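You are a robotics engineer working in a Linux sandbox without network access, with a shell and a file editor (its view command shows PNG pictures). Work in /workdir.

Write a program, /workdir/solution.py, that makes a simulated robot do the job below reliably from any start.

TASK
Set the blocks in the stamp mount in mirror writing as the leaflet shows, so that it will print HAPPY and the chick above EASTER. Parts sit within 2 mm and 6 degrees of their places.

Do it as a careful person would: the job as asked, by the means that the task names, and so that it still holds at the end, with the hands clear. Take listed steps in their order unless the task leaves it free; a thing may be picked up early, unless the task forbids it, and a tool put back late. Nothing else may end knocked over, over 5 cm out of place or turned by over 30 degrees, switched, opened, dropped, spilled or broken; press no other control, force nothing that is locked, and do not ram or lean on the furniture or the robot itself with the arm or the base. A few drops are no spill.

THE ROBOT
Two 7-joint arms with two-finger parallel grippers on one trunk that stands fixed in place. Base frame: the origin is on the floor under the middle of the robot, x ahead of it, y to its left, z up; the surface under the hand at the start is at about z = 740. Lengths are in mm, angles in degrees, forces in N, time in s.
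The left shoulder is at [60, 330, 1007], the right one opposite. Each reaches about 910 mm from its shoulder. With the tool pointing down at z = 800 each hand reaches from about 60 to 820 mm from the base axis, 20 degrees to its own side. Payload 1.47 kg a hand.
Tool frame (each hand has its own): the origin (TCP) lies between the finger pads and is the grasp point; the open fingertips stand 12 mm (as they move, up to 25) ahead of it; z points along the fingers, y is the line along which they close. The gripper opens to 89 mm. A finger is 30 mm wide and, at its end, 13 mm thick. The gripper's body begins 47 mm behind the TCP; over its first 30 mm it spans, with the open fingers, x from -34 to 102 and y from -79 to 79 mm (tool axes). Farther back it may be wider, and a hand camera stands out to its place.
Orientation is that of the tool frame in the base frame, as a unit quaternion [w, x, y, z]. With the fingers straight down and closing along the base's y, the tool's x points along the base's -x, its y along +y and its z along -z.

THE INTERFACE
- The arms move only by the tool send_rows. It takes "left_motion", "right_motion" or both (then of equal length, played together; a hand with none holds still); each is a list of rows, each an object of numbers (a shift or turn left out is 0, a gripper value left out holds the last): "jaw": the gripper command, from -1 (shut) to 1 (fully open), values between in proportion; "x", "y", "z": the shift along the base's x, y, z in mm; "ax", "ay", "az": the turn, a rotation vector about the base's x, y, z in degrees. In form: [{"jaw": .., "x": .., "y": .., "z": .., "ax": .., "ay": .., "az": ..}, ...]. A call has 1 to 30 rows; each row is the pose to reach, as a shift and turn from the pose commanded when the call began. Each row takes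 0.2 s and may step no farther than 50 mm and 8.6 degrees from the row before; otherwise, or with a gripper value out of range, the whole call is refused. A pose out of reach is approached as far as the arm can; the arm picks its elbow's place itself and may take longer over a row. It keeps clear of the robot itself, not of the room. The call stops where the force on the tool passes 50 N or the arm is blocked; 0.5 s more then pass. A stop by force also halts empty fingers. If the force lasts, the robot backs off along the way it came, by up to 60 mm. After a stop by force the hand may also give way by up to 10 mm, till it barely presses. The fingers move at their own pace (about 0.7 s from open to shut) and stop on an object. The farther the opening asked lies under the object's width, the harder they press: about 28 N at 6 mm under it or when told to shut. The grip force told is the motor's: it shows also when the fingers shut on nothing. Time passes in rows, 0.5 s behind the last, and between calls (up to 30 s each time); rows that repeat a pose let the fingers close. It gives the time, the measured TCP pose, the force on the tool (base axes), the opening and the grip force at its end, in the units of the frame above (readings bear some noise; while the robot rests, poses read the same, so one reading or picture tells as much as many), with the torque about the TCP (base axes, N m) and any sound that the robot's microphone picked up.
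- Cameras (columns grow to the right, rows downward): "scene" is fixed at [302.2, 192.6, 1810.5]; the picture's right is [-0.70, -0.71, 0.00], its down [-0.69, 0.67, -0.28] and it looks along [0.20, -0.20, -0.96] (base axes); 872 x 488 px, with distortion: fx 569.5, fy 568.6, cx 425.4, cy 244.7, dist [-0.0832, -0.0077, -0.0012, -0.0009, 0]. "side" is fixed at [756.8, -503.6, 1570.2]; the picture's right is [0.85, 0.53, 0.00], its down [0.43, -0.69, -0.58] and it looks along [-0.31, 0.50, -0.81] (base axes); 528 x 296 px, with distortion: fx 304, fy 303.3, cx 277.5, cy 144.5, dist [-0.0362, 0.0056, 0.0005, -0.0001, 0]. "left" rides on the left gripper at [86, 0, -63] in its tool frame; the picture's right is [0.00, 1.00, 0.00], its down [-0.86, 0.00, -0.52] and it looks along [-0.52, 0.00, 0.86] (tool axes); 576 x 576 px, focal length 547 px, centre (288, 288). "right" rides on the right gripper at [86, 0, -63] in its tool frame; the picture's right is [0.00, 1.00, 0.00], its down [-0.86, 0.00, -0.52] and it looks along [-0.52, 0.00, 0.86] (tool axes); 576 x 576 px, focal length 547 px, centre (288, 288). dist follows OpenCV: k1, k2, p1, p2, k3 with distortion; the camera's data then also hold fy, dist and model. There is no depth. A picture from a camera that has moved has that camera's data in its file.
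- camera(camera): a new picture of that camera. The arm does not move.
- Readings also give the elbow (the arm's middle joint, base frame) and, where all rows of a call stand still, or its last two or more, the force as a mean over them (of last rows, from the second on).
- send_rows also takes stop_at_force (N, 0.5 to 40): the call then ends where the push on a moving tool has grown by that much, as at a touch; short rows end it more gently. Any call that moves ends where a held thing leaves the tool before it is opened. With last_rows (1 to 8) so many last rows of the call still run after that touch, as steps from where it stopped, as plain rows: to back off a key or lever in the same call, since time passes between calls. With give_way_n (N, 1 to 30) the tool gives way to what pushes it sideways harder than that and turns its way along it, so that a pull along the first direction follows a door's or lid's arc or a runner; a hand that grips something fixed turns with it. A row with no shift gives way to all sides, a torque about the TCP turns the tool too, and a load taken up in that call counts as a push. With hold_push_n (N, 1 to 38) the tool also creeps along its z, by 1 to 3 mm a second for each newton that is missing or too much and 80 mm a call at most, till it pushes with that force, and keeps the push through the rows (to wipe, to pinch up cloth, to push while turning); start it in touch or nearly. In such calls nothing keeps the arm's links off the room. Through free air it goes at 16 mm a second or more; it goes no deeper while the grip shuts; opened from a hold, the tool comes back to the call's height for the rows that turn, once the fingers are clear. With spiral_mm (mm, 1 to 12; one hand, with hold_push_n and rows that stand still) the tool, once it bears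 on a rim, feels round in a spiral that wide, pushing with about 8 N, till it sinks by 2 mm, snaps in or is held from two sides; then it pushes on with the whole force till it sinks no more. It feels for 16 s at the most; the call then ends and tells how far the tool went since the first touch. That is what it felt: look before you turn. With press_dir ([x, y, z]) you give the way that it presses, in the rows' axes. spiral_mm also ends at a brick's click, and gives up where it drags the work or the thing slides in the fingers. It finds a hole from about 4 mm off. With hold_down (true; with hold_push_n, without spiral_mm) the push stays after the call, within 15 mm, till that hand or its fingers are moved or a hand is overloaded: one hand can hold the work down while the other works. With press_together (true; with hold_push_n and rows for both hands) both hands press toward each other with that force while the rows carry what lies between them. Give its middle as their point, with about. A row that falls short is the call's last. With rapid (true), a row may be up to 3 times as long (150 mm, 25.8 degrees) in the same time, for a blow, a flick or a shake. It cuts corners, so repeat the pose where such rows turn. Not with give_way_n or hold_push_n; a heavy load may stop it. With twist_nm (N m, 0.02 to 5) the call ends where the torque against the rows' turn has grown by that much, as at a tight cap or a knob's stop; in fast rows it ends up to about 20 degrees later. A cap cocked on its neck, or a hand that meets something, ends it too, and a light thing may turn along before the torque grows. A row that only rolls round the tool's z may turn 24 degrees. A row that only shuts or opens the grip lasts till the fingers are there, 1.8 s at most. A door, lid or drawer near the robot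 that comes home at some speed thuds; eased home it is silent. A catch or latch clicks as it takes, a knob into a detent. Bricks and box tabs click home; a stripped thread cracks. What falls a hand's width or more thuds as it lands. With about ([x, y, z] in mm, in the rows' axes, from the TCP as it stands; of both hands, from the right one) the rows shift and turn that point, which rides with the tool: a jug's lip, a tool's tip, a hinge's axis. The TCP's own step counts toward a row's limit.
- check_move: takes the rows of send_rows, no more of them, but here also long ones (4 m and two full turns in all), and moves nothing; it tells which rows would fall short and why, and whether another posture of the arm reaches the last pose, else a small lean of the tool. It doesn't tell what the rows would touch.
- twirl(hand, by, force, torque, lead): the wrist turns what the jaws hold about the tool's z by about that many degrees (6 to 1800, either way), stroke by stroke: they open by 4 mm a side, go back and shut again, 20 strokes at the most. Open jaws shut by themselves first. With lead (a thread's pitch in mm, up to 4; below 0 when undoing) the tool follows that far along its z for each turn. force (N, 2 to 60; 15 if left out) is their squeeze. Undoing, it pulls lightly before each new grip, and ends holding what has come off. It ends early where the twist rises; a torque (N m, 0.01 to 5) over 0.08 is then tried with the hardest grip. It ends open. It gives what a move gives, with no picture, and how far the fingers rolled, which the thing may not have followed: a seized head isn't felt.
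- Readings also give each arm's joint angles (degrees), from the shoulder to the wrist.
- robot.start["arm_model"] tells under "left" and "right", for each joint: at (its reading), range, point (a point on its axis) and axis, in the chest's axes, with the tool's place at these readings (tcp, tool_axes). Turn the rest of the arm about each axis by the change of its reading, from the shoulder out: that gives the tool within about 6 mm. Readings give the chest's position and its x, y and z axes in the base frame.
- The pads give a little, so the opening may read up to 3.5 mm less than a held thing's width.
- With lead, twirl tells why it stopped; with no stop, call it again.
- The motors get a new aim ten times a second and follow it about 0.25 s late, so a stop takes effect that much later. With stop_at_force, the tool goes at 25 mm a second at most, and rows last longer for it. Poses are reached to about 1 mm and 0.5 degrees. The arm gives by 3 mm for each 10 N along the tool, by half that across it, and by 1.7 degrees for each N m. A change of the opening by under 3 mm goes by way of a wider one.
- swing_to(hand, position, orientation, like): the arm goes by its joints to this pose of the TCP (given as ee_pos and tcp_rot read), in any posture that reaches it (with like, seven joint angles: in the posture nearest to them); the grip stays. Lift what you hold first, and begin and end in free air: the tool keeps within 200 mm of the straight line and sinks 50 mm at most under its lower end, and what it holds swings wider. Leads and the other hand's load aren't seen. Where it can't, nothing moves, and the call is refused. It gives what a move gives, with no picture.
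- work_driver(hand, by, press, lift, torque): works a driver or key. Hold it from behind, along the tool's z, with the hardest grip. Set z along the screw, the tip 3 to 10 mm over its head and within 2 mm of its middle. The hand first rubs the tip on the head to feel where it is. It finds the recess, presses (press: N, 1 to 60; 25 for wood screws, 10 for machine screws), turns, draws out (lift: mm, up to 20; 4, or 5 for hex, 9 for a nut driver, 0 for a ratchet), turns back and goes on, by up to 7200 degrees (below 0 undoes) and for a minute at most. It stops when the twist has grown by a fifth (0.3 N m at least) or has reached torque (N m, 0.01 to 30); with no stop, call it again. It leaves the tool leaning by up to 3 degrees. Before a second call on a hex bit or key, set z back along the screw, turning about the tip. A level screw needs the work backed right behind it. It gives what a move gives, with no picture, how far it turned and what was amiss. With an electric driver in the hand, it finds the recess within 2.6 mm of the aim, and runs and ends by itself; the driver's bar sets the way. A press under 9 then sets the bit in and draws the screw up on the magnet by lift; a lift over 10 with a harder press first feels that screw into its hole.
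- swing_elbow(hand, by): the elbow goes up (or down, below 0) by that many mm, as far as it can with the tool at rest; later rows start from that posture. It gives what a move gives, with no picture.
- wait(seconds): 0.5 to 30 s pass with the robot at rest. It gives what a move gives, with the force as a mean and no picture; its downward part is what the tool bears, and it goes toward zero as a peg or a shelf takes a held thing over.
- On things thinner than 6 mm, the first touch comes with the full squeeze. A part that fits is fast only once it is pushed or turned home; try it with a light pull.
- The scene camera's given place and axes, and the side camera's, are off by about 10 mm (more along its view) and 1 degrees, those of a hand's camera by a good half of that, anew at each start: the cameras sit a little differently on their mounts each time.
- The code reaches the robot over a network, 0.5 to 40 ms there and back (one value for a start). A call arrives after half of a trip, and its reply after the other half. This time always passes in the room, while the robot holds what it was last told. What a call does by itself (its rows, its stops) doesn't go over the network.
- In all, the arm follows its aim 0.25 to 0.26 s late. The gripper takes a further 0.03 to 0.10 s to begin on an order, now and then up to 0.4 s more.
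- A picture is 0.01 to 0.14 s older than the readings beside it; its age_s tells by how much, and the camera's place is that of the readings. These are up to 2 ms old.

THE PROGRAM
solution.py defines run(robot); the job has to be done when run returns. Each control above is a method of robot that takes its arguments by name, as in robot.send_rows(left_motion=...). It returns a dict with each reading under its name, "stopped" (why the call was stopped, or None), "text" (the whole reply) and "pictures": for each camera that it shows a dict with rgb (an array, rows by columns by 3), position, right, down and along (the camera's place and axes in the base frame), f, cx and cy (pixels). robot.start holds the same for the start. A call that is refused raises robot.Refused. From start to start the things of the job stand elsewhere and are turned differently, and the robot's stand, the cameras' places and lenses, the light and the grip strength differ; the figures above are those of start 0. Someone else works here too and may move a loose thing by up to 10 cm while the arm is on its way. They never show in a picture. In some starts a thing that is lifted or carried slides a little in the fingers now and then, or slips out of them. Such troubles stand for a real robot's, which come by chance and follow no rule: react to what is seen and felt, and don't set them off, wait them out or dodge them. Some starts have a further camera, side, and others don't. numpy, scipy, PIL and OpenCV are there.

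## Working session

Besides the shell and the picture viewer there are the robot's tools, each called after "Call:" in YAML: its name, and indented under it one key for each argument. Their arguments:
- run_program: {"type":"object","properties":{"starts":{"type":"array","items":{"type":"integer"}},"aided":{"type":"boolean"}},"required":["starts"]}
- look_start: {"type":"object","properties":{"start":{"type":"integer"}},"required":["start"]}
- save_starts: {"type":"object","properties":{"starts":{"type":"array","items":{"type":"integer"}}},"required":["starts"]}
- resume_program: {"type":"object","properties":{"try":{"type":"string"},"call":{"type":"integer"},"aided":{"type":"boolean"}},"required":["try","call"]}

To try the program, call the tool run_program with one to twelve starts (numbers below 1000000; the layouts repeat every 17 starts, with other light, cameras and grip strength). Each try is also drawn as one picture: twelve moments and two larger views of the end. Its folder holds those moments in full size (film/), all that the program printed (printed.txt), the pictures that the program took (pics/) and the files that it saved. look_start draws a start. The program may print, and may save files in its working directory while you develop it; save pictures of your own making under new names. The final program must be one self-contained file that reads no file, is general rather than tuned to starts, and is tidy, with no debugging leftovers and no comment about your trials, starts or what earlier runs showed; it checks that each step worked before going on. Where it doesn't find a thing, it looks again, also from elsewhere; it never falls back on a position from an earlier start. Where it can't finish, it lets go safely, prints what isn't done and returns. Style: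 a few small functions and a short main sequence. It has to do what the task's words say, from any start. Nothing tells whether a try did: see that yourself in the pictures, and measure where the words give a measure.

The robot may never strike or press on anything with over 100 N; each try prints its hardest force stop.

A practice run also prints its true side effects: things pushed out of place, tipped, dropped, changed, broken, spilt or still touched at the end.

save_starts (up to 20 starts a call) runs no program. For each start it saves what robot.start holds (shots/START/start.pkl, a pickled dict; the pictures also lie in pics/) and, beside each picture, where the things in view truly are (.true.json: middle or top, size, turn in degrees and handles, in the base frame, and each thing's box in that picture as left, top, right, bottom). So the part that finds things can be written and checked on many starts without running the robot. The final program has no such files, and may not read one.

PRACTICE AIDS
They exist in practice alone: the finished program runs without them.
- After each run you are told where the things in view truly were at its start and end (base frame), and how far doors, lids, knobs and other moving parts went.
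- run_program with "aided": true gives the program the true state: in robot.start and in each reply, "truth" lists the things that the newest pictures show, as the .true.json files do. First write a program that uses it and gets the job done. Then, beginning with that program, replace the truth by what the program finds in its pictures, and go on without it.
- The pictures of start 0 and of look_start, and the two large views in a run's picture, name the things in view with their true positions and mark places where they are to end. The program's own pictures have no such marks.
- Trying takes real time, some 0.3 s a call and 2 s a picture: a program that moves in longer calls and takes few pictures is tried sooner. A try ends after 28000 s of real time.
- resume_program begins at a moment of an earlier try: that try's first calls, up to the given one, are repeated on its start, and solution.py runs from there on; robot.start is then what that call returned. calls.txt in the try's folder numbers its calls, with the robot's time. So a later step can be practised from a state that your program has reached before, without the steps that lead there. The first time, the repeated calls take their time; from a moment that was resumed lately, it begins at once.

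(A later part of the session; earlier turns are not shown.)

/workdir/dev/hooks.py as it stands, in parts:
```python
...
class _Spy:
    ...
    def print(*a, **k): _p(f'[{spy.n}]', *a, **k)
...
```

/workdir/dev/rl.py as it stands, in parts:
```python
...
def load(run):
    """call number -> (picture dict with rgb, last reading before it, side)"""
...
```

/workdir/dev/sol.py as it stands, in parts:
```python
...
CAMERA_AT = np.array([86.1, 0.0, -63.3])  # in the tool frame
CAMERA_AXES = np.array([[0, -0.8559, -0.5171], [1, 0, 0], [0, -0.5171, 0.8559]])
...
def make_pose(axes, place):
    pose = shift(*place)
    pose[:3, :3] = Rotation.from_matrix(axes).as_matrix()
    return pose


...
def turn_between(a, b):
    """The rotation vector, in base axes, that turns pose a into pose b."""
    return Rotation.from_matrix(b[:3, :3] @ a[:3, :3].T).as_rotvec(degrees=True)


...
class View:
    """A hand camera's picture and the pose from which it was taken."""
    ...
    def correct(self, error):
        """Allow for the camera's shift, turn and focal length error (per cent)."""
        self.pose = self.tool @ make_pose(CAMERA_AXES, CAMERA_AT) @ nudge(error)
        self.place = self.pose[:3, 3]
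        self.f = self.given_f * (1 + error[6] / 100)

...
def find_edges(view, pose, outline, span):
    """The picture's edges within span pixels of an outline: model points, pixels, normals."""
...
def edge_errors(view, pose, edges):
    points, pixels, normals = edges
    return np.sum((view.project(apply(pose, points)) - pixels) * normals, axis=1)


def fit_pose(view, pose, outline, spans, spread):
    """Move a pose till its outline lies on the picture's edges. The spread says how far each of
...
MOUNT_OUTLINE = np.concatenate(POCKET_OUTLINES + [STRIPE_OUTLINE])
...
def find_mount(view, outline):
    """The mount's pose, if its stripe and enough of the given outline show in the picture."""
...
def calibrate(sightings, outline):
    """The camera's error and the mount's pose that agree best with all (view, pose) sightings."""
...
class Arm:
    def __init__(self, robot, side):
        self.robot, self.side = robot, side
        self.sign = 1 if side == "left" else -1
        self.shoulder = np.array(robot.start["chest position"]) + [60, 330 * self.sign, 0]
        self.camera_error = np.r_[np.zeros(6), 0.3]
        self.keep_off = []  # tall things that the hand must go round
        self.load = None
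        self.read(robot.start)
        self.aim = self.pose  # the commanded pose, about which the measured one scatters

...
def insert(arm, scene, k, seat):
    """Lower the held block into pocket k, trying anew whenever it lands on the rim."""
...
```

```bash
cd /workdir && cat src/e_plan.py src/f_job.py dev/hooks.py dev/rl.py dev/mont.py dev/judge.py
```

```text
# ---------------------------------------------------------------- choosing grasps and places

class Grasp:
    """A way to hold a block, from one of its sides; the fingertips stop short of its middle."""

    def __init__(self, side, lean, offset, short, play):
        self.width = 2 * abs(side[:3, 1] @ BLOCK)
        self.opening = self.width + 2 * play
        self.tool = (side @ turn(y=lean) @ shift(offset, 0, short) @ tool_down(0)
                     @ shift(z=-finger_length(self.width)))
        self.fits_mount = side[2, 2] > 0.5 and abs(side[1, 1]) > 0.5 and lean == 0
        self.cost = 0.15 * abs(offset) + 0.8 * (5 - play) + 0.5 * abs(short - 3) + 0.1 * abs(lean)
        # how the block can be set down with its face the most upward; it rocks onto a side from 15 degrees
        rests = [(turn(y=np.clip(lean + roll, -30, 45) - lean) @ side.T, turn(y=roll) @ side.T)
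                 for roll in (0, -90, 90) if -45 <= lean + roll <= 60]
        self.release, self.rest = min(rests, key=lambda rest: round(tilt(rest[1])))
        self.detour = 12 + 0.2 * tilt(self.rest)


SIDES = [make_pose(axes, (0, 0, 0)) for axes in Rotation.create_group("O").as_matrix()]
GRASPS = sorted((Grasp(*choice) for choice in itertools.product(
    SIDES, (0, -15, 15, -30, 30, 45), (0, -3, 3, -6, 6, -9, 9), (3, 6, 0), (5, 3.5, 2.5))),
    key=lambda grasp: grasp.cost)
Plan = namedtuple("Plan", "cost arm grasp seat")
Load = namedtuple("Load", "letter grasp hold")


def strain(arm, pose):
    """A cost that grows near the ends of the arm's reach and of the wrist's turn."""
    if not arm.can_reach(pose):
        return np.inf
    return 0.1 * max(abs(arm.winding(pose) - 180) - 135, 0) + 0.1 * max(30 - arm.spare_reach(pose), 0)


def tightness(poses, gap, obstacles):
    """A cost that grows as the room round the hand gets scarce."""
    room = min(clearance(pose, hand_boxes(gap), obstacles) for pose in poses)
    return np.inf if room < 0.8 else 1.2 * max(4.5 - room, 0) ** 2


def plan_grasp(arms, scene, block, k, grasps=GRASPS):
    """The cheapest way to bring a block nearer to pocket k; with no seat, it is set down first."""
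    best, obstacles = Plan(np.inf, None, None, None), scene.obstacles(but=block)
    for grasp in grasps:
        pose = block.pose @ grasp.tool
        if grasp.cost > best.cost:
            break
        if tilt(pose) < 130:
            continue
        for arm in arms:
            cost = grasp.cost + strain(arm, pose) + 0.002 * (500 - arm.sign * pose[1, 3])
            options = [Plan(cost + grasp.detour, arm, grasp, None)]
            for seat in scene.seats(k) if grasp.fits_mount and k is not None else []:
                room = tightness([seat @ grasp.tool], grasp.width, obstacles)
                options.append(Plan(cost + strain(arm, seat @ grasp.tool) + 0.3 * room, arm, grasp, seat))
            plan = min(options, key=lambda plan: plan.cost)
            if plan.cost < best.cost:
                room = tightness([pose, pose @ shift(z=-30)], grasp.opening, obstacles)
                best = min(best, plan._replace(cost=plan.cost + room), key=lambda plan: plan.cost)
    return best


def free_spot(arms, arm, scene, k):
    """Where on the board this hand can set its block down, so that it is easily taken on to pocket k."""
    letter, grasp, _ = arm.load
    obstacles, choices = scene.obstacles(), []
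    for x, y in itertools.product(range(-110, 161, 30), range(-360, 361, 30)):
        spot = scene.mount @ shift(x, y, BOARD_LEVEL + abs(grasp.rest[2, :3] @ BLOCK))
        room = clearance(spot @ shift(z=60), [(np.eye(4), np.array([1, 1, 60]))], obstacles[2:])
        for yaw in range(0, 360, 30) if room > 42 else []:
            pose = spot @ turn(z=yaw) @ grasp.release @ grasp.tool
            choices.append((0.005 * distance(spot, arm.pose) + 0.1 * max(70 - room, 0) + strain(arm, pose)
                            + 0.003 * angle(arm.pose, pose), spot @ turn(z=yaw), pose))
    best, plain = (np.inf, None), [g for g in GRASPS if g.opening - g.width == 10 and g.cost < 5.5]
    for count, (cost, spot, pose) in enumerate(sorted(choices, key=lambda choice: choice[0])):
        if cost > best[0] or (count > 60 and best[1] is not None):
            break
        cost += tightness([pose], grasp.width + 10, obstacles)
        if cost < best[0]:
            cost += min(plan_grasp(arms, scene, Block(letter, spot @ grasp.rest, 0), k, plain).cost, 100)
            best = min(best, (cost, spot), key=lambda choice: choice[0])
    if best[1] is None:
        raise Trouble(f"there is no room to set {letter} down")
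    return best[1]


# ---------------------------------------------------------------- looking

def use(arm, arms):
    """The arm, once the other one is out of its way."""
    for other in arms:
        if other is not arm:
            other.park()
    return arm


def nearest_arm(arms, point):
    return use(min(arms, key=lambda arm: np.linalg.norm(arm.shoulder - point)), arms)


def look_at(arm, point, swing, reach, lean=0.0):
    """A picture of a point; swing takes the camera from the shoulder's side towards the other arm."""
    pose = shift(*point)
    for _ in range(4):
        axes = tool_down(arm.bearing(pose[:3, 3]) + arm.sign * swing, lean)
        camera = axes @ make_pose(CAMERA_AXES, CAMERA_AT)
        pose = arm.within_reach(shift(*point - camera[:3, 3] - reach * camera[:3, 2]) @ axes)
    arm.travel(pose, TABLE_Z + 130, gap=89)
    return arm.look()


def search_mount(arm, outline):
    for y, x in itertools.product((0, 150, -130, 320), (480, 340, 600)):
        mount = find_mount(look_at(arm, np.array([x, y * arm.sign, TABLE_Z]), 35, 480), outline)
        if mount is not None:
            return mount
    raise Trouble("the mount is nowhere to be seen")


def calibrate_camera(arm, scene):
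    """Look at the mount from all round; this gives the camera's true place and the mount's."""
    sightings = []
    for swing, lean, aside, reach in ((40, 0, 0, 360), (90, 22, 35, 240), (90, -15, -35, 280),
                                      (150, 0, 0, 230), (215, 0, 0, 230)):
        view = look_at(arm, apply(scene.mount, np.array([aside, 0.0, 0.0])), swing, reach, lean)
        pose = find_mount(view, MOUNT_OUTLINE)
        if pose is not None:
            sightings.append((view, pose))
    if len(sightings) < 4:
        raise Trouble("the mount is not seen well enough")
    error, mount, misfit = calibrate(sightings, MOUNT_OUTLINE)
    print("calibrated", arm.side, error, mount[:3, 3], turn_between(np.eye(4), mount), round(misfit, 2), len(sightings))  #D
    if misfit > 1.0:
        raise Trouble("the views of the mount disagree")
    arm.camera_error, scene.mount = error, mount


def survey(arms, scene):
    """Find the mount, the leaflet and the blocks."""
    views = []
    for arm in arms:
        arm.park()
    scene.mount = search_mount(arms[0], MOUNT_OUTLINE)
    for arm in arms:
        calibrate_camera(use(arm, arms), scene)
        views += [look_at(arm, apply(scene.mount, np.array([0, y * arm.sign, BOARD_LEVEL])), 30, 440)
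                  for y in (100, 320)]
    box = leaflet_box(np.concatenate([paper_foot(view, scene.mount) for view in views]))
    if box is not None:
        scene.leaflet = (scene.mount @ box[0], box[1])
        for arm in arms:
            arm.keep_off = [scene.leaflet]
    for view in views:
        scene.observe(view)
    print("leaflet", scene.leaflet and scene.leaflet[0][:3, 3], "missing", scene.missing())  #D


def search_blocks(arms, scene):
    """Look round the place where a block went missing, then over the table, till all are known."""
    spots = []
    if scene.lost_at is not None:
        point = np.array([*scene.lost_at[:2], scene.level(BOARD_LEVEL + 25)])
        spots += [(point, swing, 270, 0) for swing in (90, 270, 180, 20)]
        spots += [(point, swing, 270, -20) for swing in (45, 135, 225, 315)]
    for swing, x, y in itertools.product((30, 100, 260), (70, -90), (-330, -110, 110, 330)):
        spots.append((apply(scene.mount, np.array([x, y, BOARD_LEVEL])), swing, 380, 0))
    for point, swing, reach, lean in spots:
        if not scene.missing():
            return
        scene.observe(look_at(nearest_arm(arms, point), point, swing, reach, lean))
        print("   search", point, swing, scene.missing())  #D


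def check_mount(arms, scene):
    """Look the finished stamp over; a pocket stays filled only if its block is seen in it again."""
    expected, confirmed = set(scene.filled), set()
    for swing, y in itertools.product((90, 270, 30), (-40, 40)):
        if expected <= confirmed:
            break
        point = apply(scene.mount, np.array([0, y, 15.0]))
        view = look_at(nearest_arm(arms, scene.mount[:3, 3]), point, swing, 220)
        scene.filled = expected
        follow_mount(arms, scene, view)
        scene.filled = confirmed
        scene.observe(view)
    print("   check", sorted(confirmed))  #D


def follow_mount(arms, scene, view):
    mount = scene.fit_mount(view, [(view.tool @ pose, half) for pose, half in hand_boxes(89)])
    if mount is not None:
        scene.move_mount(mount)


# ---------------------------------------------------------------- handling a block

def carry_height(scene):
    """The TCP's height at which a held block passes over the blocks in the mount."""
    return scene.level(74)


def approach(arms, scene, block, k):
    """Hover over a block till a close look bears out the plan for it; gives both."""
    plan = None
    for _ in range(6):
        looked, plan = plan, plan_grasp(arms, scene, block, k)
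        if plan.arm is None:
            raise Trouble(f"there is no room to take hold of {block.letter}")
        hover = plan.arm.within_reach(block.pose @ plan.grasp.tool @ shift(z=-66))
        if looked and plan.arm.is_at(hover, 20):
            return block, plan
        use(plan.arm, arms).travel(hover, carry_height(scene), gap=70)
        same = [b for b in scene.observe(plan.arm.look()) if b.letter == block.letter]
        if not same:
            scene.lose(block)
            raise Trouble(f"{block.letter} is not where it was")
        found = min(same, key=lambda b: distance(b.pose, block.pose))
        if block in scene.loose and block is not found:
            scene.lose(block)
        block = found
    raise Trouble(f"there is no steady view of {block.letter}")


def pick(arm, scene, block, grasp):
    """Take hold of a block and lift it."""
    pose = block.pose @ grasp.tool
    arm.move(pose @ shift(z=-24), gap=grasp.opening)
    if arm.feel(pose) > 4:
        raise Trouble(f"the fingers met something on the way to {block.letter}")
    arm.open_to(grasp.width - 8)
    print("   grip", arm.gap, arm.pose[:3, 3] - pose[:3, 3])  #D
    scene.lose(block)
    if not -4 < arm.gap - grasp.width < 3:
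        raise Trouble(f"{block.letter} is not between the fingers")
    hold = inverse(arm.pose) @ block.pose
    hold[1, 3] = 0
    arm.load = Load(block.letter, grasp, hold)
    arm.rise(max(carry_height(scene), arm.pose[2, 3] + 30))


def let_go(arm, scene, play):
    """Open the fingers a little and draw them back from the block."""
    width, arm.load = arm.load.grasp.width, None
    arm.open_to(width + 2 * play)
    arm.move(arm.aim @ shift(z=-22))
    arm.rise(carry_height(scene))


def line_up(arm, scene, place):
    """From a new picture, the tool's pose that has the held block just over its pocket."""
    view = arm.look()
    hold, support = fit_held_block(view, arm.load.letter, arm.load.hold)
    print("   hold", hold[:3, 3], "slid", (hold - arm.load.hold)[:3, 3], turn_between(arm.load.hold, hold), round(support, 2), round(likeness(view, view.tool @ hold, arm.load.letter), 2))  #D
    if support < 0.55 or likeness(view, view.tool @ hold, arm.load.letter) < 0.6:
        raise Trouble(f"{arm.load.letter} is not held as it should be")
    arm.load = arm.load._replace(hold=hold)
    boxes = [(view.tool @ pose, half) for pose, half in hand_boxes(arm.gap) + [block_box(hold)]]
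    mount = scene.fit_mount(view, boxes)
    if mount is None:
        raise Trouble("the mount is not where it was")
    if distance(mount @ place, scene.mount @ place) > 1.5:
        scene.move_mount(mount)
    seated = mount @ place @ inverse(hold)
    if tilt(seated) < 168 or clearance(seated, hand_boxes(arm.gap), scene.obstacles()) < -1:
        raise Trouble(f"{arm.load.letter} has slid too far in the fingers")
    return shift(z=POCKET[2] + 2) @ seated


def insert(arm, scene, k, seat):
    """Lower the held block into pocket k, trying anew whenever it lands on the rim."""
    place = inverse(scene.mount) @ seat
    above = seat @ inverse(arm.load.hold)
    arm.travel(shift(z=carry_height(scene) - above[2, 3]) @ above, carry_height(scene))
    over = line_up(arm, scene, place)
    if arm.feel(over) > 4:
        raise Trouble(f"something lies on pocket {k + 1}")
    for _ in range(3):
        over = line_up(arm, scene, place)
        arm.move(over)
        before = (arm.pose - over)[:3, 3]  #D
        arm.feel(shift(z=-POCKET[2] - 5) @ over, force=6)
        print("   insert", before, (arm.pose - over)[:3, 3], "tool", (inverse(over) @ arm.pose)[:2, 3])  #D
        if over[2, 3] - arm.pose[2, 3] < POCKET[2]:
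            arm.send([arm.aim] * 4, hold_push_n=8, spiral_mm=3)
            print("   spiral", (arm.pose - over)[:3, 3], "tool", (inverse(over) @ arm.pose)[:2, 3], arm.reply["stopped"])  #D
        if over[2, 3] - arm.pose[2, 3] > 8:
            break
        arm.move(shift(z=over[2, 3] - arm.aim[2, 3] + 1) @ arm.aim)
    else:
        raise Trouble(f"{arm.load.letter} does not go into its pocket")
    let_go(arm, scene, 3.5)
    scene.observe(arm.look())


def set_down(arms, arm, scene, k):
    """Put the held block on a free part of the board."""
    letter, grasp, hold = arm.load
    spot = free_spot(arms, arm, scene, k)
    target = spot @ grasp.release @ inverse(hold)
    print("   set down", spot[:3, 3], heading(spot[:3, 0]), tilt(grasp.rest), tilt(target))  #D
    arm.travel(shift(z=30) @ target, carry_height(scene))
    arm.feel(shift(z=-6) @ target, force=3)
    scene.note(Block(letter, spot @ grasp.rest, CLOSE))
    let_go(arm, scene, 5)


# ---------------------------------------------------------------- the job

def next_block(arms, scene, k):
    """The block to handle for pocket k, and the pocket it is meant for (None: it is in the way)."""
    column = [(shift(z=30), BLOCK + [2, 14, 30])]
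    for block in scene.loose:
        if clearance(scene.seats(k)[0], column, [block_box(block.pose)]) < 0:
            return block, k if block.letter == TEXT[k] else None
    blocks = [b for b in scene.loose if b.letter == TEXT[k]]
    if not blocks:
        raise Trouble(f"no block {TEXT[k]} has been found")
    cost, block = min(((plan_grasp(arms, scene, b, k).cost, b) for b in blocks), key=lambda c: c[0])
    if cost == np.inf:
        for other in sorted(scene.loose, key=lambda b: distance(b.pose, block.pose))[1:]:
            if distance(other.pose, block.pose) < 70 and plan_grasp(arms, scene, other, None).arm:
                return other, None
    return block, k


def advance(arms, scene, k):
    """Handle one block on the way to filling pocket k."""
    block, k = next_block(arms, scene, k)
    block, plan = approach(arms, scene, block, k)
    print(block.letter, k, plan.arm.side, block.pose[:3, 3], round(heading(block.pose[:3, 0])), round(tilt(block.pose)), "cost", round(plan.cost, 1), round(plan.grasp.cost, 1), "direct", plan.seat is not None, plan.arm.joints)  #D
    pick(plan.arm, scene, block, plan.grasp)
    try:
        if plan.seat is None:
            set_down(arms, plan.arm, scene, k)
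        else:
            insert(plan.arm, scene, k, plan.seat)
    finally:
        scene.lost_at = plan.arm.pose[:3, 3]


def back_off(arms, scene):
    """After trouble: get the hands clear and empty."""
    for arm in arms:
        if arm.load is None and arm.pose[2, 3] < carry_height(scene) - 10:
            arm.open_to(max(arm.gap + 4, 32))
        arm.rise(carry_height(scene))
        if arm.load:
            set_down(arms, arm, scene, None)


def fill_mount(robot, arms, scene):
    tries, searched = Counter(), []
    while True:
        todo = [k for k in range(len(TEXT)) if k not in scene.filled and tries[k] < 10]
        try:
            back_off(arms, scene)
            if set(scene.missing()) - set(searched):
                search_blocks(arms, scene)
                searched = scene.missing()
            elif todo:
                tries[todo[0]] += 1
                advance(arms, scene, todo[0])
            else:
                before = set(scene.filled)
                check_mount(arms, scene)
                if scene.filled >= before:
                    return
        except (Trouble, robot.Refused) as trouble:
            print(f"Trying again, as {trouble}.")
            tries["troubles"] += 1
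            if tries["troubles"] > 40:
                return


def run(robot):
    arms, scene = [Arm(robot, "right"), Arm(robot, "left")], Scene()
    survey(arms, scene)
    fill_mount(robot, arms, scene)
    for arm in arms:
        arm.park()
    left = [f"{TEXT[k]} (pocket {k + 1})" for k in range(len(TEXT)) if k not in scene.filled]
    print("Not set: " + ", ".join(left) if left else "All twelve blocks are set.")


# ---- development hooks
import pickle as _pickle, time as _time
np.set_printoptions(precision=2, suppress=True, linewidth=200)
_run = run
class _Spy:
    def __init__(s, robot):
        s._r, s.log, s.n = robot, [], 0
        s.start, s.Refused = robot.start, robot.Refused
    def __getattr__(s, name):
        def call(**kw):
            rep = getattr(s._r, name)(**kw)
            s.n += 1
            keep = dict(rep)
            if 'pictures' in keep:
                keep['pictures'] = {c: {a: b for a, b in p.items() if a != 'rgb'} for c, p in rep['pictures'].items()}
            s.log.append((s.n, name, kw, keep))
            return rep
        return call
def run(robot):
    global print
    import builtins; spy = _Spy(robot); _p = builtins.print
    def print(*a, **k): _p(f'[{spy.n}]', *a, **k)
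    t0 = _time.process_time()
    try:
        _run(spy)
    finally:
        _p('cpu', _time.process_time() - t0)
        _pickle.dump(spy.log, open('log.pkl', 'wb'))
import pickle, glob, os, cv2, numpy as np
def load(run):
    """call number -> (picture dict with rgb, last reading before it, side)"""
    L=pickle.load(open(f'{run}/log.pkl','rb'))
    files=sorted((f for f in glob.glob(f'{run}/pics/*.png') if not os.path.basename(f).startswith('000_')), key=lambda f:int(os.path.basename(f).split('_')[0]))
    cams=[e for e in L if e[1]=='camera']
    files=files[len(files)-len(cams):]
    out={}; last=None; i=0
    for n,name,k,r in L:
        if name=='camera':
            p=dict(r['pictures'][k['camera']]); p['file']=files[i]; i+=1
            out[n]=(p,last,k['camera'])
        elif 'left_ee_pos' in r: last=r
    return L,out
def rgb(p):
    p=dict(p); p['rgb']=cv2.imread(p['file'])[...,::-1].copy(); return p
import sys, cv2, numpy as np, glob
sys.path.insert(0,'dev'); import rl
# usage: mont.py run out cols scale n1 n2 ...
run, out, cols, scale = sys.argv[1], sys.argv[2], int(sys.argv[3]), float(sys.argv[4])
L,P=rl.load(run)
ims=[]
for n in (sys.argv[5:] or P):
    im=cv2.imread(P[int(n)][0]['file']); im=cv2.resize(im,(int(576*scale),int(576*scale)),interpolation=cv2.INTER_AREA)
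    cv2.putText(im,str(n),(5,20),0,0.7,(0,255,255),2); ims.append(im)
while len(ims)%cols: ims.append(np.zeros_like(ims[0]))
cv2.imwrite(out,np.vstack([np.hstack(ims[i:i+cols]) for i in range(0,len(ims),cols)]))
import sys,re
for d in sys.argv[1:]:
    t=open(d+'/printed.txt').read()
    n=lambda s: len(re.findall(s,t))
    print(d,'inserts',n('   insert'),'spirals',n('   spiral'),'setdowns',n('set down'),'searches',n('   search'),re.findall('cpu \d+',t))
    for l in t.split('\n'):
        if 'Trying' in l or 'Not set' in l or 'Error' in l or 'twelve' in l: print('    ',l[:200])
```

```bash
cd /workdir && head -c 5000 runs/008_start2/printed.txt; echo ------; ls runs/008_start2; grep -h "calibrated\|leaflet" runs/008_start*/printed.txt runs/007*/printed.txt
```

```text
[16] calibrated right [ 3.13 -2.3  -0.1   0.43  0.19 -1.13 -0.51] [451.05 -74.81 784.44] [0.13 0.33 1.03] 0.36 5
[33] calibrated left [ 6.18 -0.47 -3.81 -0.43 -0.24  0.73  0.51] [451.29 -75.23 787.05] [-0.05  0.15 -0.2 ] 0.24 5
[38] leaflet [810.49  -0.18 859.07] missing []
[43] H 0 right [ 359.04 -165.51  764.05] -177 0 cost 0.7 0.0 direct True [-24.  -26.   53.9 151.7  28.2  48.    4. ]
[46]    grip 27.1 [-0.24 -0.29  0.35]
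[49]    free [-1.97  0.01 31.63] [-1.99  0.01  3.18] [ 0.35  0.39 -0.22] 0.8
[49]    hold [-1.97  0.01 31.63] slid [-1.99  0.01  3.18] [ 0.35  0.39 -0.22] 0.8 0.91
[49]    mount None 0.5 None
[49] Trying again, as the mount is not where it was.
[49]    set down [ 460.6  -255.28  764.17] -90.1992092291393 0.0 179.78574691588528
[61] H 0 right [ 459.73 -253.89  764.05] 90 0 cost 0.5 0.0 direct True [-32.4  -3.7  42.7 139.    3.6  43.8 -82.9]
[64]    grip 26.4 [-0.03  0.29 -0.15]
[68]    free [-2.5  -0.04 31.38] [-2.21 -0.04  3.43] [ 0.49  0.56 -0.57] 0.87
[68]    hold [-2.5  -0.04 31.38] slid [-2.21 -0.04  3.43] [ 0.49  0.56 -0.57] 0.87 0.9
[68]    mount None 0.5 None
[68] Trying again, as the mount is not where it was.
[68]    set down [ 460.6  -255.28  764.17] 89.80079077086073 0.0 179.29558179454406
[85] H 0 right [ 460.23 -255.93  764.05] 90 0 cost 0.5 0.0 direct True [-10.6  -2.8  20.8 139.    1.3  43.9 -81.2]
[88]    grip 27.1 [-0.23 -0.67 -0.05]
[92]    free [-1.85 -0.12 31.58] [-2.44 -0.12  3.53] [ 0.61  0.02 -0.58] 0.86
[92]    hold [-1.85 -0.12 31.58] slid [-2.44 -0.12  3.53] [ 0.61  0.02 -0.58] 0.86 0.89
[92]    mount None 0.5 None
[92] Trying again, as the mount is not where it was.
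[92]    set down [ 460.6  -255.28  764.17] 89.80079077086073 0.0 179.06009463444863
[107] H 0 right [ 460.78 -258.41  764.05] -90 0 cost 0.5 0.0 direct True [ -7.2  -2.7  17.6 138.9   1.3  43.8  99.4]
[110]    grip 27.1 [ 0.12  0.41 -0.15]
[113]    free [-2.58 -0.09 31.32] [-2.87 -0.09  3.37] [ 0.58  0.08 -0.62] 0.88
[113]    hold [-2.58 -0.09 31.32] slid [-2.87 -0.09  3.37] [ 0.58  0.08 -0.62] 0.88 0.9
[113]    mount None 0.5 None
[113] Trying again, as the mount is not where it was.
[113]    set down [ 460.6  -255.28  764.17] 89.80079077086073 0.0 179.31236216605055
[124] H 0 right [ 460.37 -255.67  764.05] 90 0 cost 0.5 0.0 direct True [ -4.8  -2.9  14.9 139.3   0.9  43.3 -80.7]
[127]    grip 27.3 [-0.37 -0.53 -0.45]
[131]    free [-2.51 -0.11 31.25] [-2.88 -0.11  3.6 ] [ 0.8   0.19 -0.93] 0.83
[131]    hold [-2.51 -0.11 31.25] slid [-2.88 -0.11  3.6 ] [ 0.8   0.19 -0.93] 0.83 0.9
[131]    mount None 0.5 None
[131] Trying again, as the mount is not where it was.
[131]    set down [ 460.6  -255.28  764.17] 89.80079077086073 0.0 179.18909711208352
[142] H 0 right [ 460.3  -255.54  764.05] 90 0 cost 0.5 0.0 direct True [  4.4  -2.6   5.7 138.9   0.5  43.8 -80.6]
[145]    grip 26.8 [-0.2  -0.76  0.15]
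[149]    free [-1.76 -0.13 31.54] [-2.51 -0.13  3.29] [ 0.96  0.88 -0.84] 0.85
[149]    hold [-1.76 -0.13 31.54] slid [-2.51 -0.13  3.29] [ 0.96  0.88 -0.84] 0.85 0.91
[149]    mount None 0.5 None
[149] Trying again, as the mount is not where it was.
[149]    set down [ 460.6  -255.28  764.17] 89.80079077086073 0.0 178.7356237449068
[160] H 0 right [ 459.41 -254.85  764.05] 90 0 cost 0.5 0.0 direct True [ 10.8  -2.7  -0.5 139.   -0.4  43.8 -79.2]
[163]    grip 27.3 [-0.41 -0.35  0.25]
[167]    free [-2.45 -0.03 31.85] [-2.8  -0.03  3.5 ] [ 0.32  0.09 -0.5 ] 0.85
[167]    hold [-2.45 -0.03 31.85] slid [-2.8  -0.03  3.5 ] [ 0.32  0.09 -0.5 ] 0.85 0.9
[167]    mount None 0.5 None
[167] Trying again, as the mount is not where it was.
[167]    set down [ 460.6  -255.28  764.17] 89.80079077086073 0.0 179.52835637047568
[178] H 0 right [ 460.01 -255.    764.05] 90 0 cost 0.5 0.0 direct True [ 14.8  -2.8  -4.4 139.2  -0.4  43.4 -79.7]
[181]    grip 27.1 [-0.11  0.2   0.35]
[185]    free [-2.41 -0.07 31.98] [-2.29 -0.07  3.53] [ 0.5   0.59 -0.61] 0.86
[185]    hold [-2.41 -0.07 31.98] slid [-2.29 -0.07  3.53] [ 0.5   0.59 -0.61] 0.86 0.9
[185]    mount None 0.5 None
[185] Trying again, as the mount is not where it was.
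[185]    set down [ 460.6  -255.28  764.17] 89.80079077086073 0.0 179.03534414777113
[197] H 0 right [ 460.1  -255.38  764.05] 90 0 cost 0.5 0.0 direct True [ 17.5  -2.4  -7.3 139.2  -0.9  43.2 -79.5]
[200]    grip 26.9 [-0.1  -0.32  0.55]
[204]    free [-2.29 -0.13 32.12] [-2.56 -0.13  3.47] [ 0.84  0.35 -0.86] 0.86
[204]    hold [-2.29 -0.13 32.12] slid [-2.56 -0.13  3.47] [ 0.84  0.35 -0.86] 0.86 0.91
[204]    mount None 0.5 None
[204] Trying again, as the mount is not where it was.
[204]    set down [ 460.6  -255.28  764.17] 89.80079077086073 0.0 178.90598264693529
[216] H 0 right [ 460.09 -255.45  764.05] 90 0 cost 0.5 0.0 direct True [ 19.8  -2.4  -9.5 139.2  -1.   43.2 -79.2]
[219]    grip 27.5 [-0.49 -0.55 -0.45]
[223]    free [-2.27 -0.11 31.2 ] [-2.82 -0.11  3.55] [ 0.49  0.11 -0.72] 0.85
[223]    hold [-2.27 -0.11 31.2 ] slid [-2.82 -0.11  3.55] [ 0.49  0.11 -0.72] 0.85 0.9
[223]    m------
calls.txt
film
film.png
log.pkl
pics
printed.txt
solution.py
[18] calibrated right [-0.86  3.41 -0.4  -0.26  0.28  0.2  -0.23] [500.95  74.9  785.62] [0.03 0.24 0.01] 0.18 4
[35] calibrated left [ 3.03 -4.18  2.11  0.39  0.15  0.07 -0.03] [500.84  74.88 785.84] [-0.01  0.17 -0.13] 0.24 5
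[40] leaflet [837.98 -21.42 857.87] missing []
[16] calibrated right [ 3.13 -2.3  -0.1   0.43  0.19 -1.13 -0.51] [451.05 -74.81 784.44] [0.13 0.33 1.03] 0.36 5
[33] calibrated left [ 6.18 -0.47 -3.81 -0.43 -0.24  0.73  0.51] [451.29 -75.23 787.05] [-0.05  0.15 -0.2 ] 0.24 5
[38] leaflet [810.49  -0.18 859.07] missing []
[16] calibrated right [ 2.34 -9.99  3.03 -0.55 -0.28  0.15 -0.13] [401.1   75.07 785.73] [ 0.07  0.08 -0.25] 0.13 5
[33] calibrated left [ 4.39 -4.26  5.61  0.18  0.21  0.19 -0.37] [400.94  74.94 785.07] [ 0.04  0.16 -0.14] 0.3 5
[38] leaflet [775.85 120.51 857.12] missing []
[16] calibrated right [ 4.04  2.35 14.54  0.22 -0.31 -0.31 -0.33] [400.73 -24.98 786.16] [-0.02  0.27  0.12] 0.15 4
[33] calibrated left [-2.17 -0.27 -6.68 -0.46 -0.14  0.22  0.01] [400.85 -25.04 785.85] [-0.03  0.26  0.05] 0.18 5
[38] leaflet [ 766.06 -126.89  857.3 ] missing []
[16] calibrated right [ -8.06  -0.95 -11.61  -0.33   0.14  -0.55  -0.06] [400.73 -24.73 785.7 ] [0.06 0.25 0.01] 0.12 5
[33] calibrated left [ 1.26 -1.64  8.02 -0.17 -0.6   1.03  0.23] [400.77 -24.97 786.32] [ 0.13  0.22 -0.36] 0.13 4
[38] leaflet [809.27 -39.22 857.77] missing []
[16] calibrated right [-2.62 -2.93 -0.71  0.59 -0.92  0.2  -0.28] [400.74 -74.9  786.48] [ 0.06  0.29 -0.25] 0.24 4
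[33] calibrated left [ 1.68 -3.28  0.33 -0.09  0.28 -0.12 -0.33] [400.62 -74.91 785.65] [ 0.04  0.28 -0.07] 0.2 5
[38] leaflet [ 751.77 -118.77  856.95] missing []
[16] calibrated right [ 3.59 -2.47  6.9   0.34 -0.73  0.05  0.08] [501.07  25.52 785.49] [ 0.13  0.06 -0.11] 0.15 5
[33] calibrated left [ 3.77  1.44 -3.05  0.29 -0.45 -0.77  0.14] [501.04  25.19 785.94] [0.07 0.08 0.32] 0.34 5
[38] leaflet [843.8  -68.2  858.41] missing []
```

```bash
cd /workdir && python3 - <<'E'
import sys; sys.path.insert(0,'dev'); import rl
L,P=rl.load('runs/008_start2')
print([ (n,P[n][2]) for n in P if n<60])
E
python3 dev/mont.py runs/008_start2 v/m.png 4 0.8 $(python3 -c "
import sys; sys.path.insert(0,'dev'); import rl
L,P=rl.load('runs/008_start2'); print(*[n for n in P if n<50][:16])"); cat shots/2/pics/000_scene.true.json 2>/dev/null | head -c 1500; ls shots/2 shots/2/pics
```

```text
[(6, 'right'), (8, 'right'), (10, 'right'), (12, 'right'), (14, 'right'), (16, 'right'), (19, 'right'), (21, 'right'), (25, 'left'), (27, 'left'), (29, 'left'), (31, 'left'), (33, 'left'), (36, 'left'), (38, 'left'), (43, 'right'), (49, 'right'), (58, 'right')]
{"time_s": 0.0, "things": [{"name": "letter block", "centre": [358.0, -166.0, 764.0], "size": [21.0, 27.0, 31.0], "yaw": 2.0, "tilt": 0, "foot_top_z": [748.0, 779.0], "box": [337, 264, 356, 281]}, {"name": "letter block", "centre": [564.0, 218.0, 764.0], "size": [21.0, 27.0, 32.0], "yaw": -7.0, "tilt": 0, "foot_top_z": [748.0, 780.0], "box": [535, 179, 554, 198]}, {"name": "letter block", "centre": [519.0, -365.0, 764.0], "size": [21.0, 27.0, 32.0], "yaw": -59.0, "tilt": 0, "foot_top_z": [748.0, 780.0], "box": [334, 399, 353, 413]}, {"name": "letter block", "centre": [631.0, 37.0, 764.0], "size": [21.0, 27.0, 32.0], "yaw": 168.0, "tilt": 0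, "foot_top_z": [748.0, 780.0], "box": [510, 268, 529, 286]}, {"name": "letter block", "centre": [542.0, -104.0, 764.0], "size": [21.0, 27.0, 32.0], "yaw": 128.0, "tilt": 0, "foot_top_z": [748.0, 780.0], "box": [432, 299, 446, 311]}, {"name": "chick picture block", "centre": [502.0, 262.0, 764.0], "size": [21.0, 27.0, 31.0], "yaw": 66.0, "tilt": 0, "foot_top_z": [748.0, 779.0], "box": [524, 146, 540, 165]}, {"name": "letter block", "centre": [552.0, -281.0, 764.0], "size": [21.0, 27.0, 31.0], "yaw": -90.0, "tilt": 0, "foot_top_z": [748.0, 779.0], "box": [376, 373, 395, 390]}, {"name": "letter block", "centre": [421.0, 63.0, 764.0], "size": [21.0, 27.0, 32.0], "yaw": -88.0, "tilt": 0, "foot_top_z": [748.0, 780.0], "box": [435, 195, 452, 214]}, {"name": "letter block", "centre": [328.0, -368.0, 764.0], "size": [21.0, 27.0, 32.0], "yaw": 9.0, "shots/2:
pics
start.pkl

shots/2/pics:
000_left.json
000_left.png
000_left.true.json
000_right.json
000_right.png
000_right.true.json
000_scene.json
000_scene.png
000_scene.true.json
000_side.json
000_side.png
000_side.true.json
```

View /workdir/v/m.png

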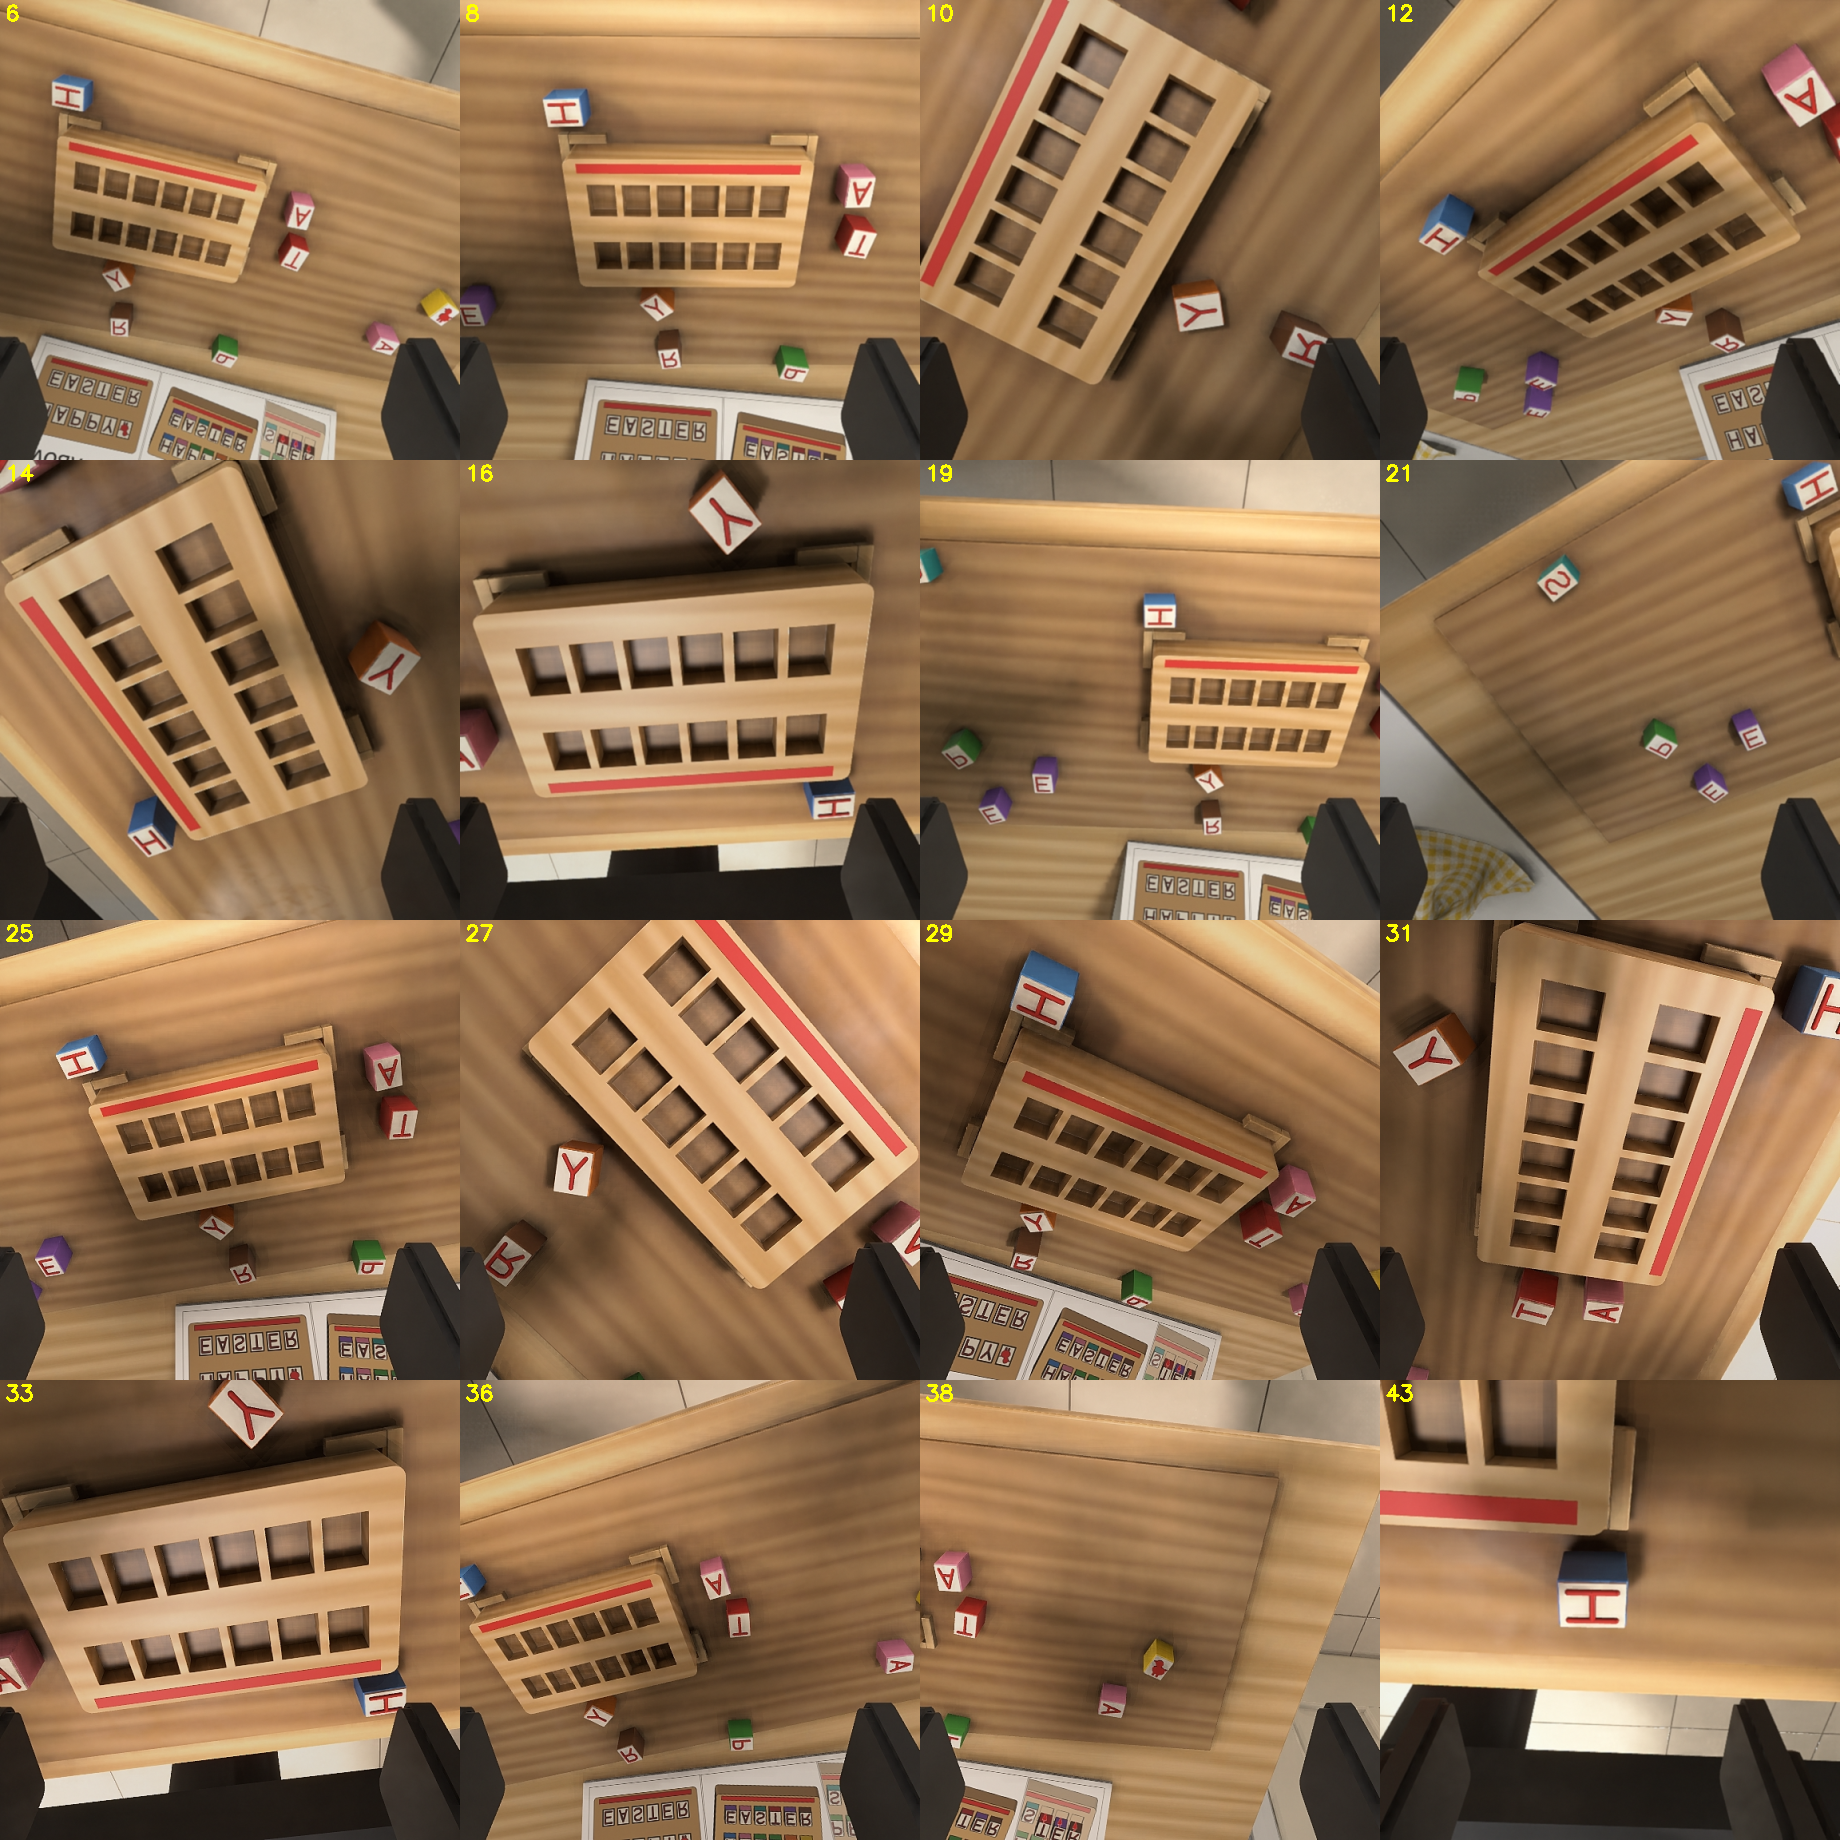

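```bash
cd /workdir && python3 - <<'E'
import json
for s in (2,3,6):
    t=json.load(open(f'shots/{s}/pics/000_scene.true.json'))
    print(s,[ (x['name'],x.get('centre'),x.get('yaw')) for x in t['things'] if 'block' not in x['name']])
E
cat > dev/cal.py <<'E'
import sys; sys.path.insert(0,'dev'); import rl, numpy as np
from sol import *
np.set_printoptions(precision=2, suppress=True, linewidth=200)
for run in sys.argv[1:]:
    L,P=rl.load(run)
    for side in ('right','left'):
        ns=[n for n in P if P[n][2]==side and n<41]
        ns = ns[1:6] if side=='right' else ns[:5]
        S=[]
        for n in ns:
            p,last,_=P[n]
            v=View(rl.rgb(p),np.array(last[f'{side}_ee_pos']),np.r_[np.zeros(6),0.3])
            m=find_mount(v,MOUNT_OUTLINE)
            if m is not None: S.append((v,m,n,p,last))
        err,mount,mis=calibrate([s[:2] for s in S],MOUNT_OUTLINE)
        print(run,side,err,mount[:3,3],turn_between(np.eye(4),mount),round(mis,2))
        for v,m,n,p,last in S:
            v.correct(err)
            pose,sup=fit_pose(v,mount,lambda *_:MOUNT_OUTLINE,(3,2,1.5),[10,10,10,3,3,3])
            e=find_edges(v,mount,MOUNT_OUTLINE,3)
            pose2,sup2=fit_pose(v,mount,lambda *_:MOUNT_OUTLINE,(3,2,1.5),[10,10,10,.01,.01,3])
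            cam=v.tool@make_pose(CAMERA_AXES,CAMERA_AT)
            w,x,y,z=last[f'{side}_tcp_rot']
            T=make_pose(Rotation.from_quat([x,y,z,w]).as_matrix(),last[f'{side}_ee_pos'])
            print('  ',n,'age',p.get('age_s'),'dev',(pose-mount)[:3,3],turn_between(mount,pose),round(sup,2),'| flat',(pose2-mount)[:3,3],turn_between(mount,pose2)[2:],'med',np.median(abs(edge_errors(v,mount,e))).round(2),'campos diff',cam[:3,3]-p['position'],turn_between(T,v.tool), last[f'{side}_joint angles'])
E
python3 dev/cal.py runs/008_start2 runs/008_start1
```

```text
2 [('stamp mount', [450.0, -75.0, 767.0], -90.0), ('stamp parts board', [480.0, -75.0, 748.0], -90.0)]
3 [('stamp mount', [400.0, 75.0, 767.0], -90.0), ('stamp parts board', [430.0, 75.0, 748.0], -90.0)]
6 [('stamp mount', [400.0, -75.0, 767.0], -90.0), ('stamp parts board', [430.0, -75.0, 748.0], -90.0), ('stamp leaflet', [744.0, -116.0, 873.0], -93.0)]
runs/008_start2 right [ 3.13 -2.3  -0.1   0.43  0.19 -1.13 -0.51] [451.05 -74.81 784.44] [0.13 0.33 1.03] 0.36
   8 age 0.097 dev [-0.52  0.32  0.79] [-0.33  0.02 -0.04] 1.0 | flat [-0.5   0.28  0.77] [0.08] med 0.33 campos diff [0.14 0.64 0.19] [-0.13  0.01 -0.06] [20.1, -18.2, 17.4, 124.3, 5.9, 73.1, -145.4]
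   10 age 0.119 dev [ 0.14 -0.07  0.6 ] [ 0.21 -0.13 -0.03] 1.0 | flat [ 0.15 -0.05  0.53] [0.01] med 0.24 campos diff [ 0.29  0.36 -0.02] [-0.08 -0.01 -0.04] [9.7, 10.6, 10.1, 111.8, 22.4, 63.3, -109.6]
   12 age 0.127 dev [ 0.77 -1.51 -1.26] [-0.51  0.46 -0.39] 1.0 | flat [ 0.55 -1.11 -0.63] [-0.06] med 0.72 campos diff [-0.05  0.46 -0.11] [-0.05  0.08 -0.03] [27.6, -5.5, 27.1, 127.8, -14.5, 59.2, -76.2]
   14 age 0.125 dev [ 0.03  0.34 -0.09] [ 0.29  0.08 -0.18] 1.0 | flat [ 0.    0.29 -0.13] [-0.08] med 0.4 campos diff [0.19 0.33 0.03] [-0.09  0.04 -0.12] [18.4, 8.8, 16.7, 115.2, -2.8, 56.4, -28.0]
   16 age 0.1 dev [-0.27 -0.08 -0.13] [ 0.16 -0.26 -0.03] 1.0 | flat [-0.36 -0.03 -0.36] [0.05] med 0.29 campos diff [0.08 0.22 0.12] [-0.11  0.04  0.03] [20.1, 8.3, 10.4, 115.5, -1.4, 56.6, 36.2]
runs/008_start2 left [ 6.18 -0.47 -3.81 -0.43 -0.24  0.73  0.51] [451.29 -75.23 787.05] [-0.05  0.15 -0.2 ] 0.24
   25 age 0.105 dev [ 0.08 -0.07 -0.43] [-0.17 -0.21  0.03] 0.99 | flat [-0.09 -0.04 -0.16] [0.08] med 0.14 campos diff [-0.92  0.88 -0.08] [-0.04  0.03 -0.  ] [23.3, 0.5, 29.4, 106.2, -0.5, 73.1, -139.8]
   27 age 0.11 dev [-0.08  0.12 -0.14] [-0.01 -0.2   0.01] 1.0 | flat [-0.06  0.12 -0.18] [0.02] med 0.14 campos diff [-0.68  0.59  0.35] [-0.1  -0.01 -0.08] [17.2, 27.7, 20.8, 89.7, 13.5, 67.1, -101.4]
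   29 age 0.107 dev [ 0.67  0.42 -0.59] [ 0.13 -0.2   0.07] 1.0 | flat [ 0.3   0.29 -0.28] [0.01] med 0.17 campos diff [-0.74  0.62  0.16] [ 0.04 -0.05 -0.06] [43.5, 14.8, 24.2, 104.8, -23.0, 65.4, -72.2]
   31 age 0.116 dev [ 0.24  0.04 -0.32] [ 0.12 -0.23 -0.09] 1.0 | flat [ 0.28  0.05 -0.33] [-0.05] med 0.52 campos diff [-0.99  0.72  0.54] [ 0.04  0.03 -0.08] [37.0, 26.2, 13.1, 90.9, -6.3, 63.7, -26.0]
   33 age 0.101 dev [-0.05 -0.13  0.19] [ 0.22  0.3  -0.16] 1.0 | flat [ 0.06 -0.12  0.45] [-0.07] med 0.41 campos diff [-1.03  0.54 -0.13] [-0.06  0.02 -0.08] [42.2, 25.3, 2.3, 91.3, -0.7, 63.4, 35.4]
runs/008_start1 right [-0.86  3.41 -0.4  -0.26  0.28  0.2  -0.23] [500.95  74.9  785.62] [0.03 0.24 0.01] 0.18
   9 age 0.052 dev [-0.25 -0.05  0.53] [0.02 0.18 0.05] 1.0 | flat [-0.13 -0.03  0.37] [0.04] med 0.17 campos diff [ 0.04 -0.41 -0.02] [-0.05  0.03 -0.06] [26.1, 7.6, 24.2, 99.0, -2.9, 73.9, -137.7]
   14 age 0.043 dev [-0.03 -0.01 -0.03] [-0.02  0.15 -0.02] 1.0 | flat [ 0.1  -0.04 -0.1 ] [0.02] med 0.2 campos diff [ 0.05 -0.46  0.18] [-0.09  0.02 -0.06] [47.1, 20.3, 15.9, 97.6, -22.2, 66.0, -73.6]
   16 age 0.041 dev [-0.03  0.07  0.04] [ 0.18 -0.15 -0.03] 1.0 | flat [-0.06 -0.03 -0.15] [0.] med 0.16 campos diff [ 0.27 -0.22 -0.49] [ 0.06  0.1  -0.07] [39.8, 33.6, 5.8, 79.5, -3.3, 67.1, -28.3]
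   18 age 0.051 dev [ 0.06 -0.03  0.14] [-0.   -0.14 -0.02] 1.0 | flat [-0.   -0.04  0.01] [-0.03] med 0.19 campos diff [-0.31 -0.59 -0.41] [-0.03  0.01 -0.11] [44.9, 32.6, -5.6, 81.3, 3.4, 66.1, 33.1]
runs/008_start1 left [ 3.03 -4.18  2.11  0.39  0.15  0.07 -0.03] [500.84  74.88 785.84] [-0.01  0.17 -0.13] 0.24
   27 age 0.043 dev [-0.03 -0.17  0.31] [0.13 0.09 0.04] 0.98 | flat [ 0.03 -0.15  0.23] [-0.02] med 0.25 campos diff [ 0.75 -0.63  0.5 ] [-0.06  0.06 -0.06] [17.9, -10.3, 18.0, 117.1, 3.4, 72.7, -142.9]
   29 age 0.031 dev [-0.07 -0.03 -0.1 ] [ 0.11 -0.   -0.04] 1.0 | flat [-0.07 -0.02 -0.08] [-0.02] med 0.2 campos diff [ 0.52 -1.08  0.07] [ 0.03  0.1  -0.11] [8.8, 17.3, 10.4, 102.4, 20.6, 65.0, -107.2]
   31 age 0.033 dev [ 0.    0.27 -0.38] [0.16 0.16 0.15] 1.0 | flat [-0.01  0.19 -0.28] [0.04] med 0.27 campos diff [ 0.55 -0.72  0.46] [-0.11  0.12 -0.04] [30.2, 2.7, 21.3, 119.0, -18.1, 61.4, -74.0]
   33 age 0.045 dev [0.12 0.2  0.1 ] [-0.12  0.06  0.03] 1.0 | flat [0.11 0.2  0.11] [-0.01] med 0.26 campos diff [ 0.67 -0.75  0.32] [0.01 0.11 0.  ] [22.6, 15.7, 10.4, 105.2, -3.4, 59.5, -27.7]
   35 age 0.054 dev [ 0.04 -0.12  0.  ] [ 0.06  0.05 -0.01] 1.0 | flat [ 0.05 -0.09  0.04] [0.02] med 0.2 campos diff [ 0.59 -1.04 -0.04] [-0.05  0.07 -0.06] [26.2, 15.1, 1.8, 106.0, -0.7, 58.9, 35.6]
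```

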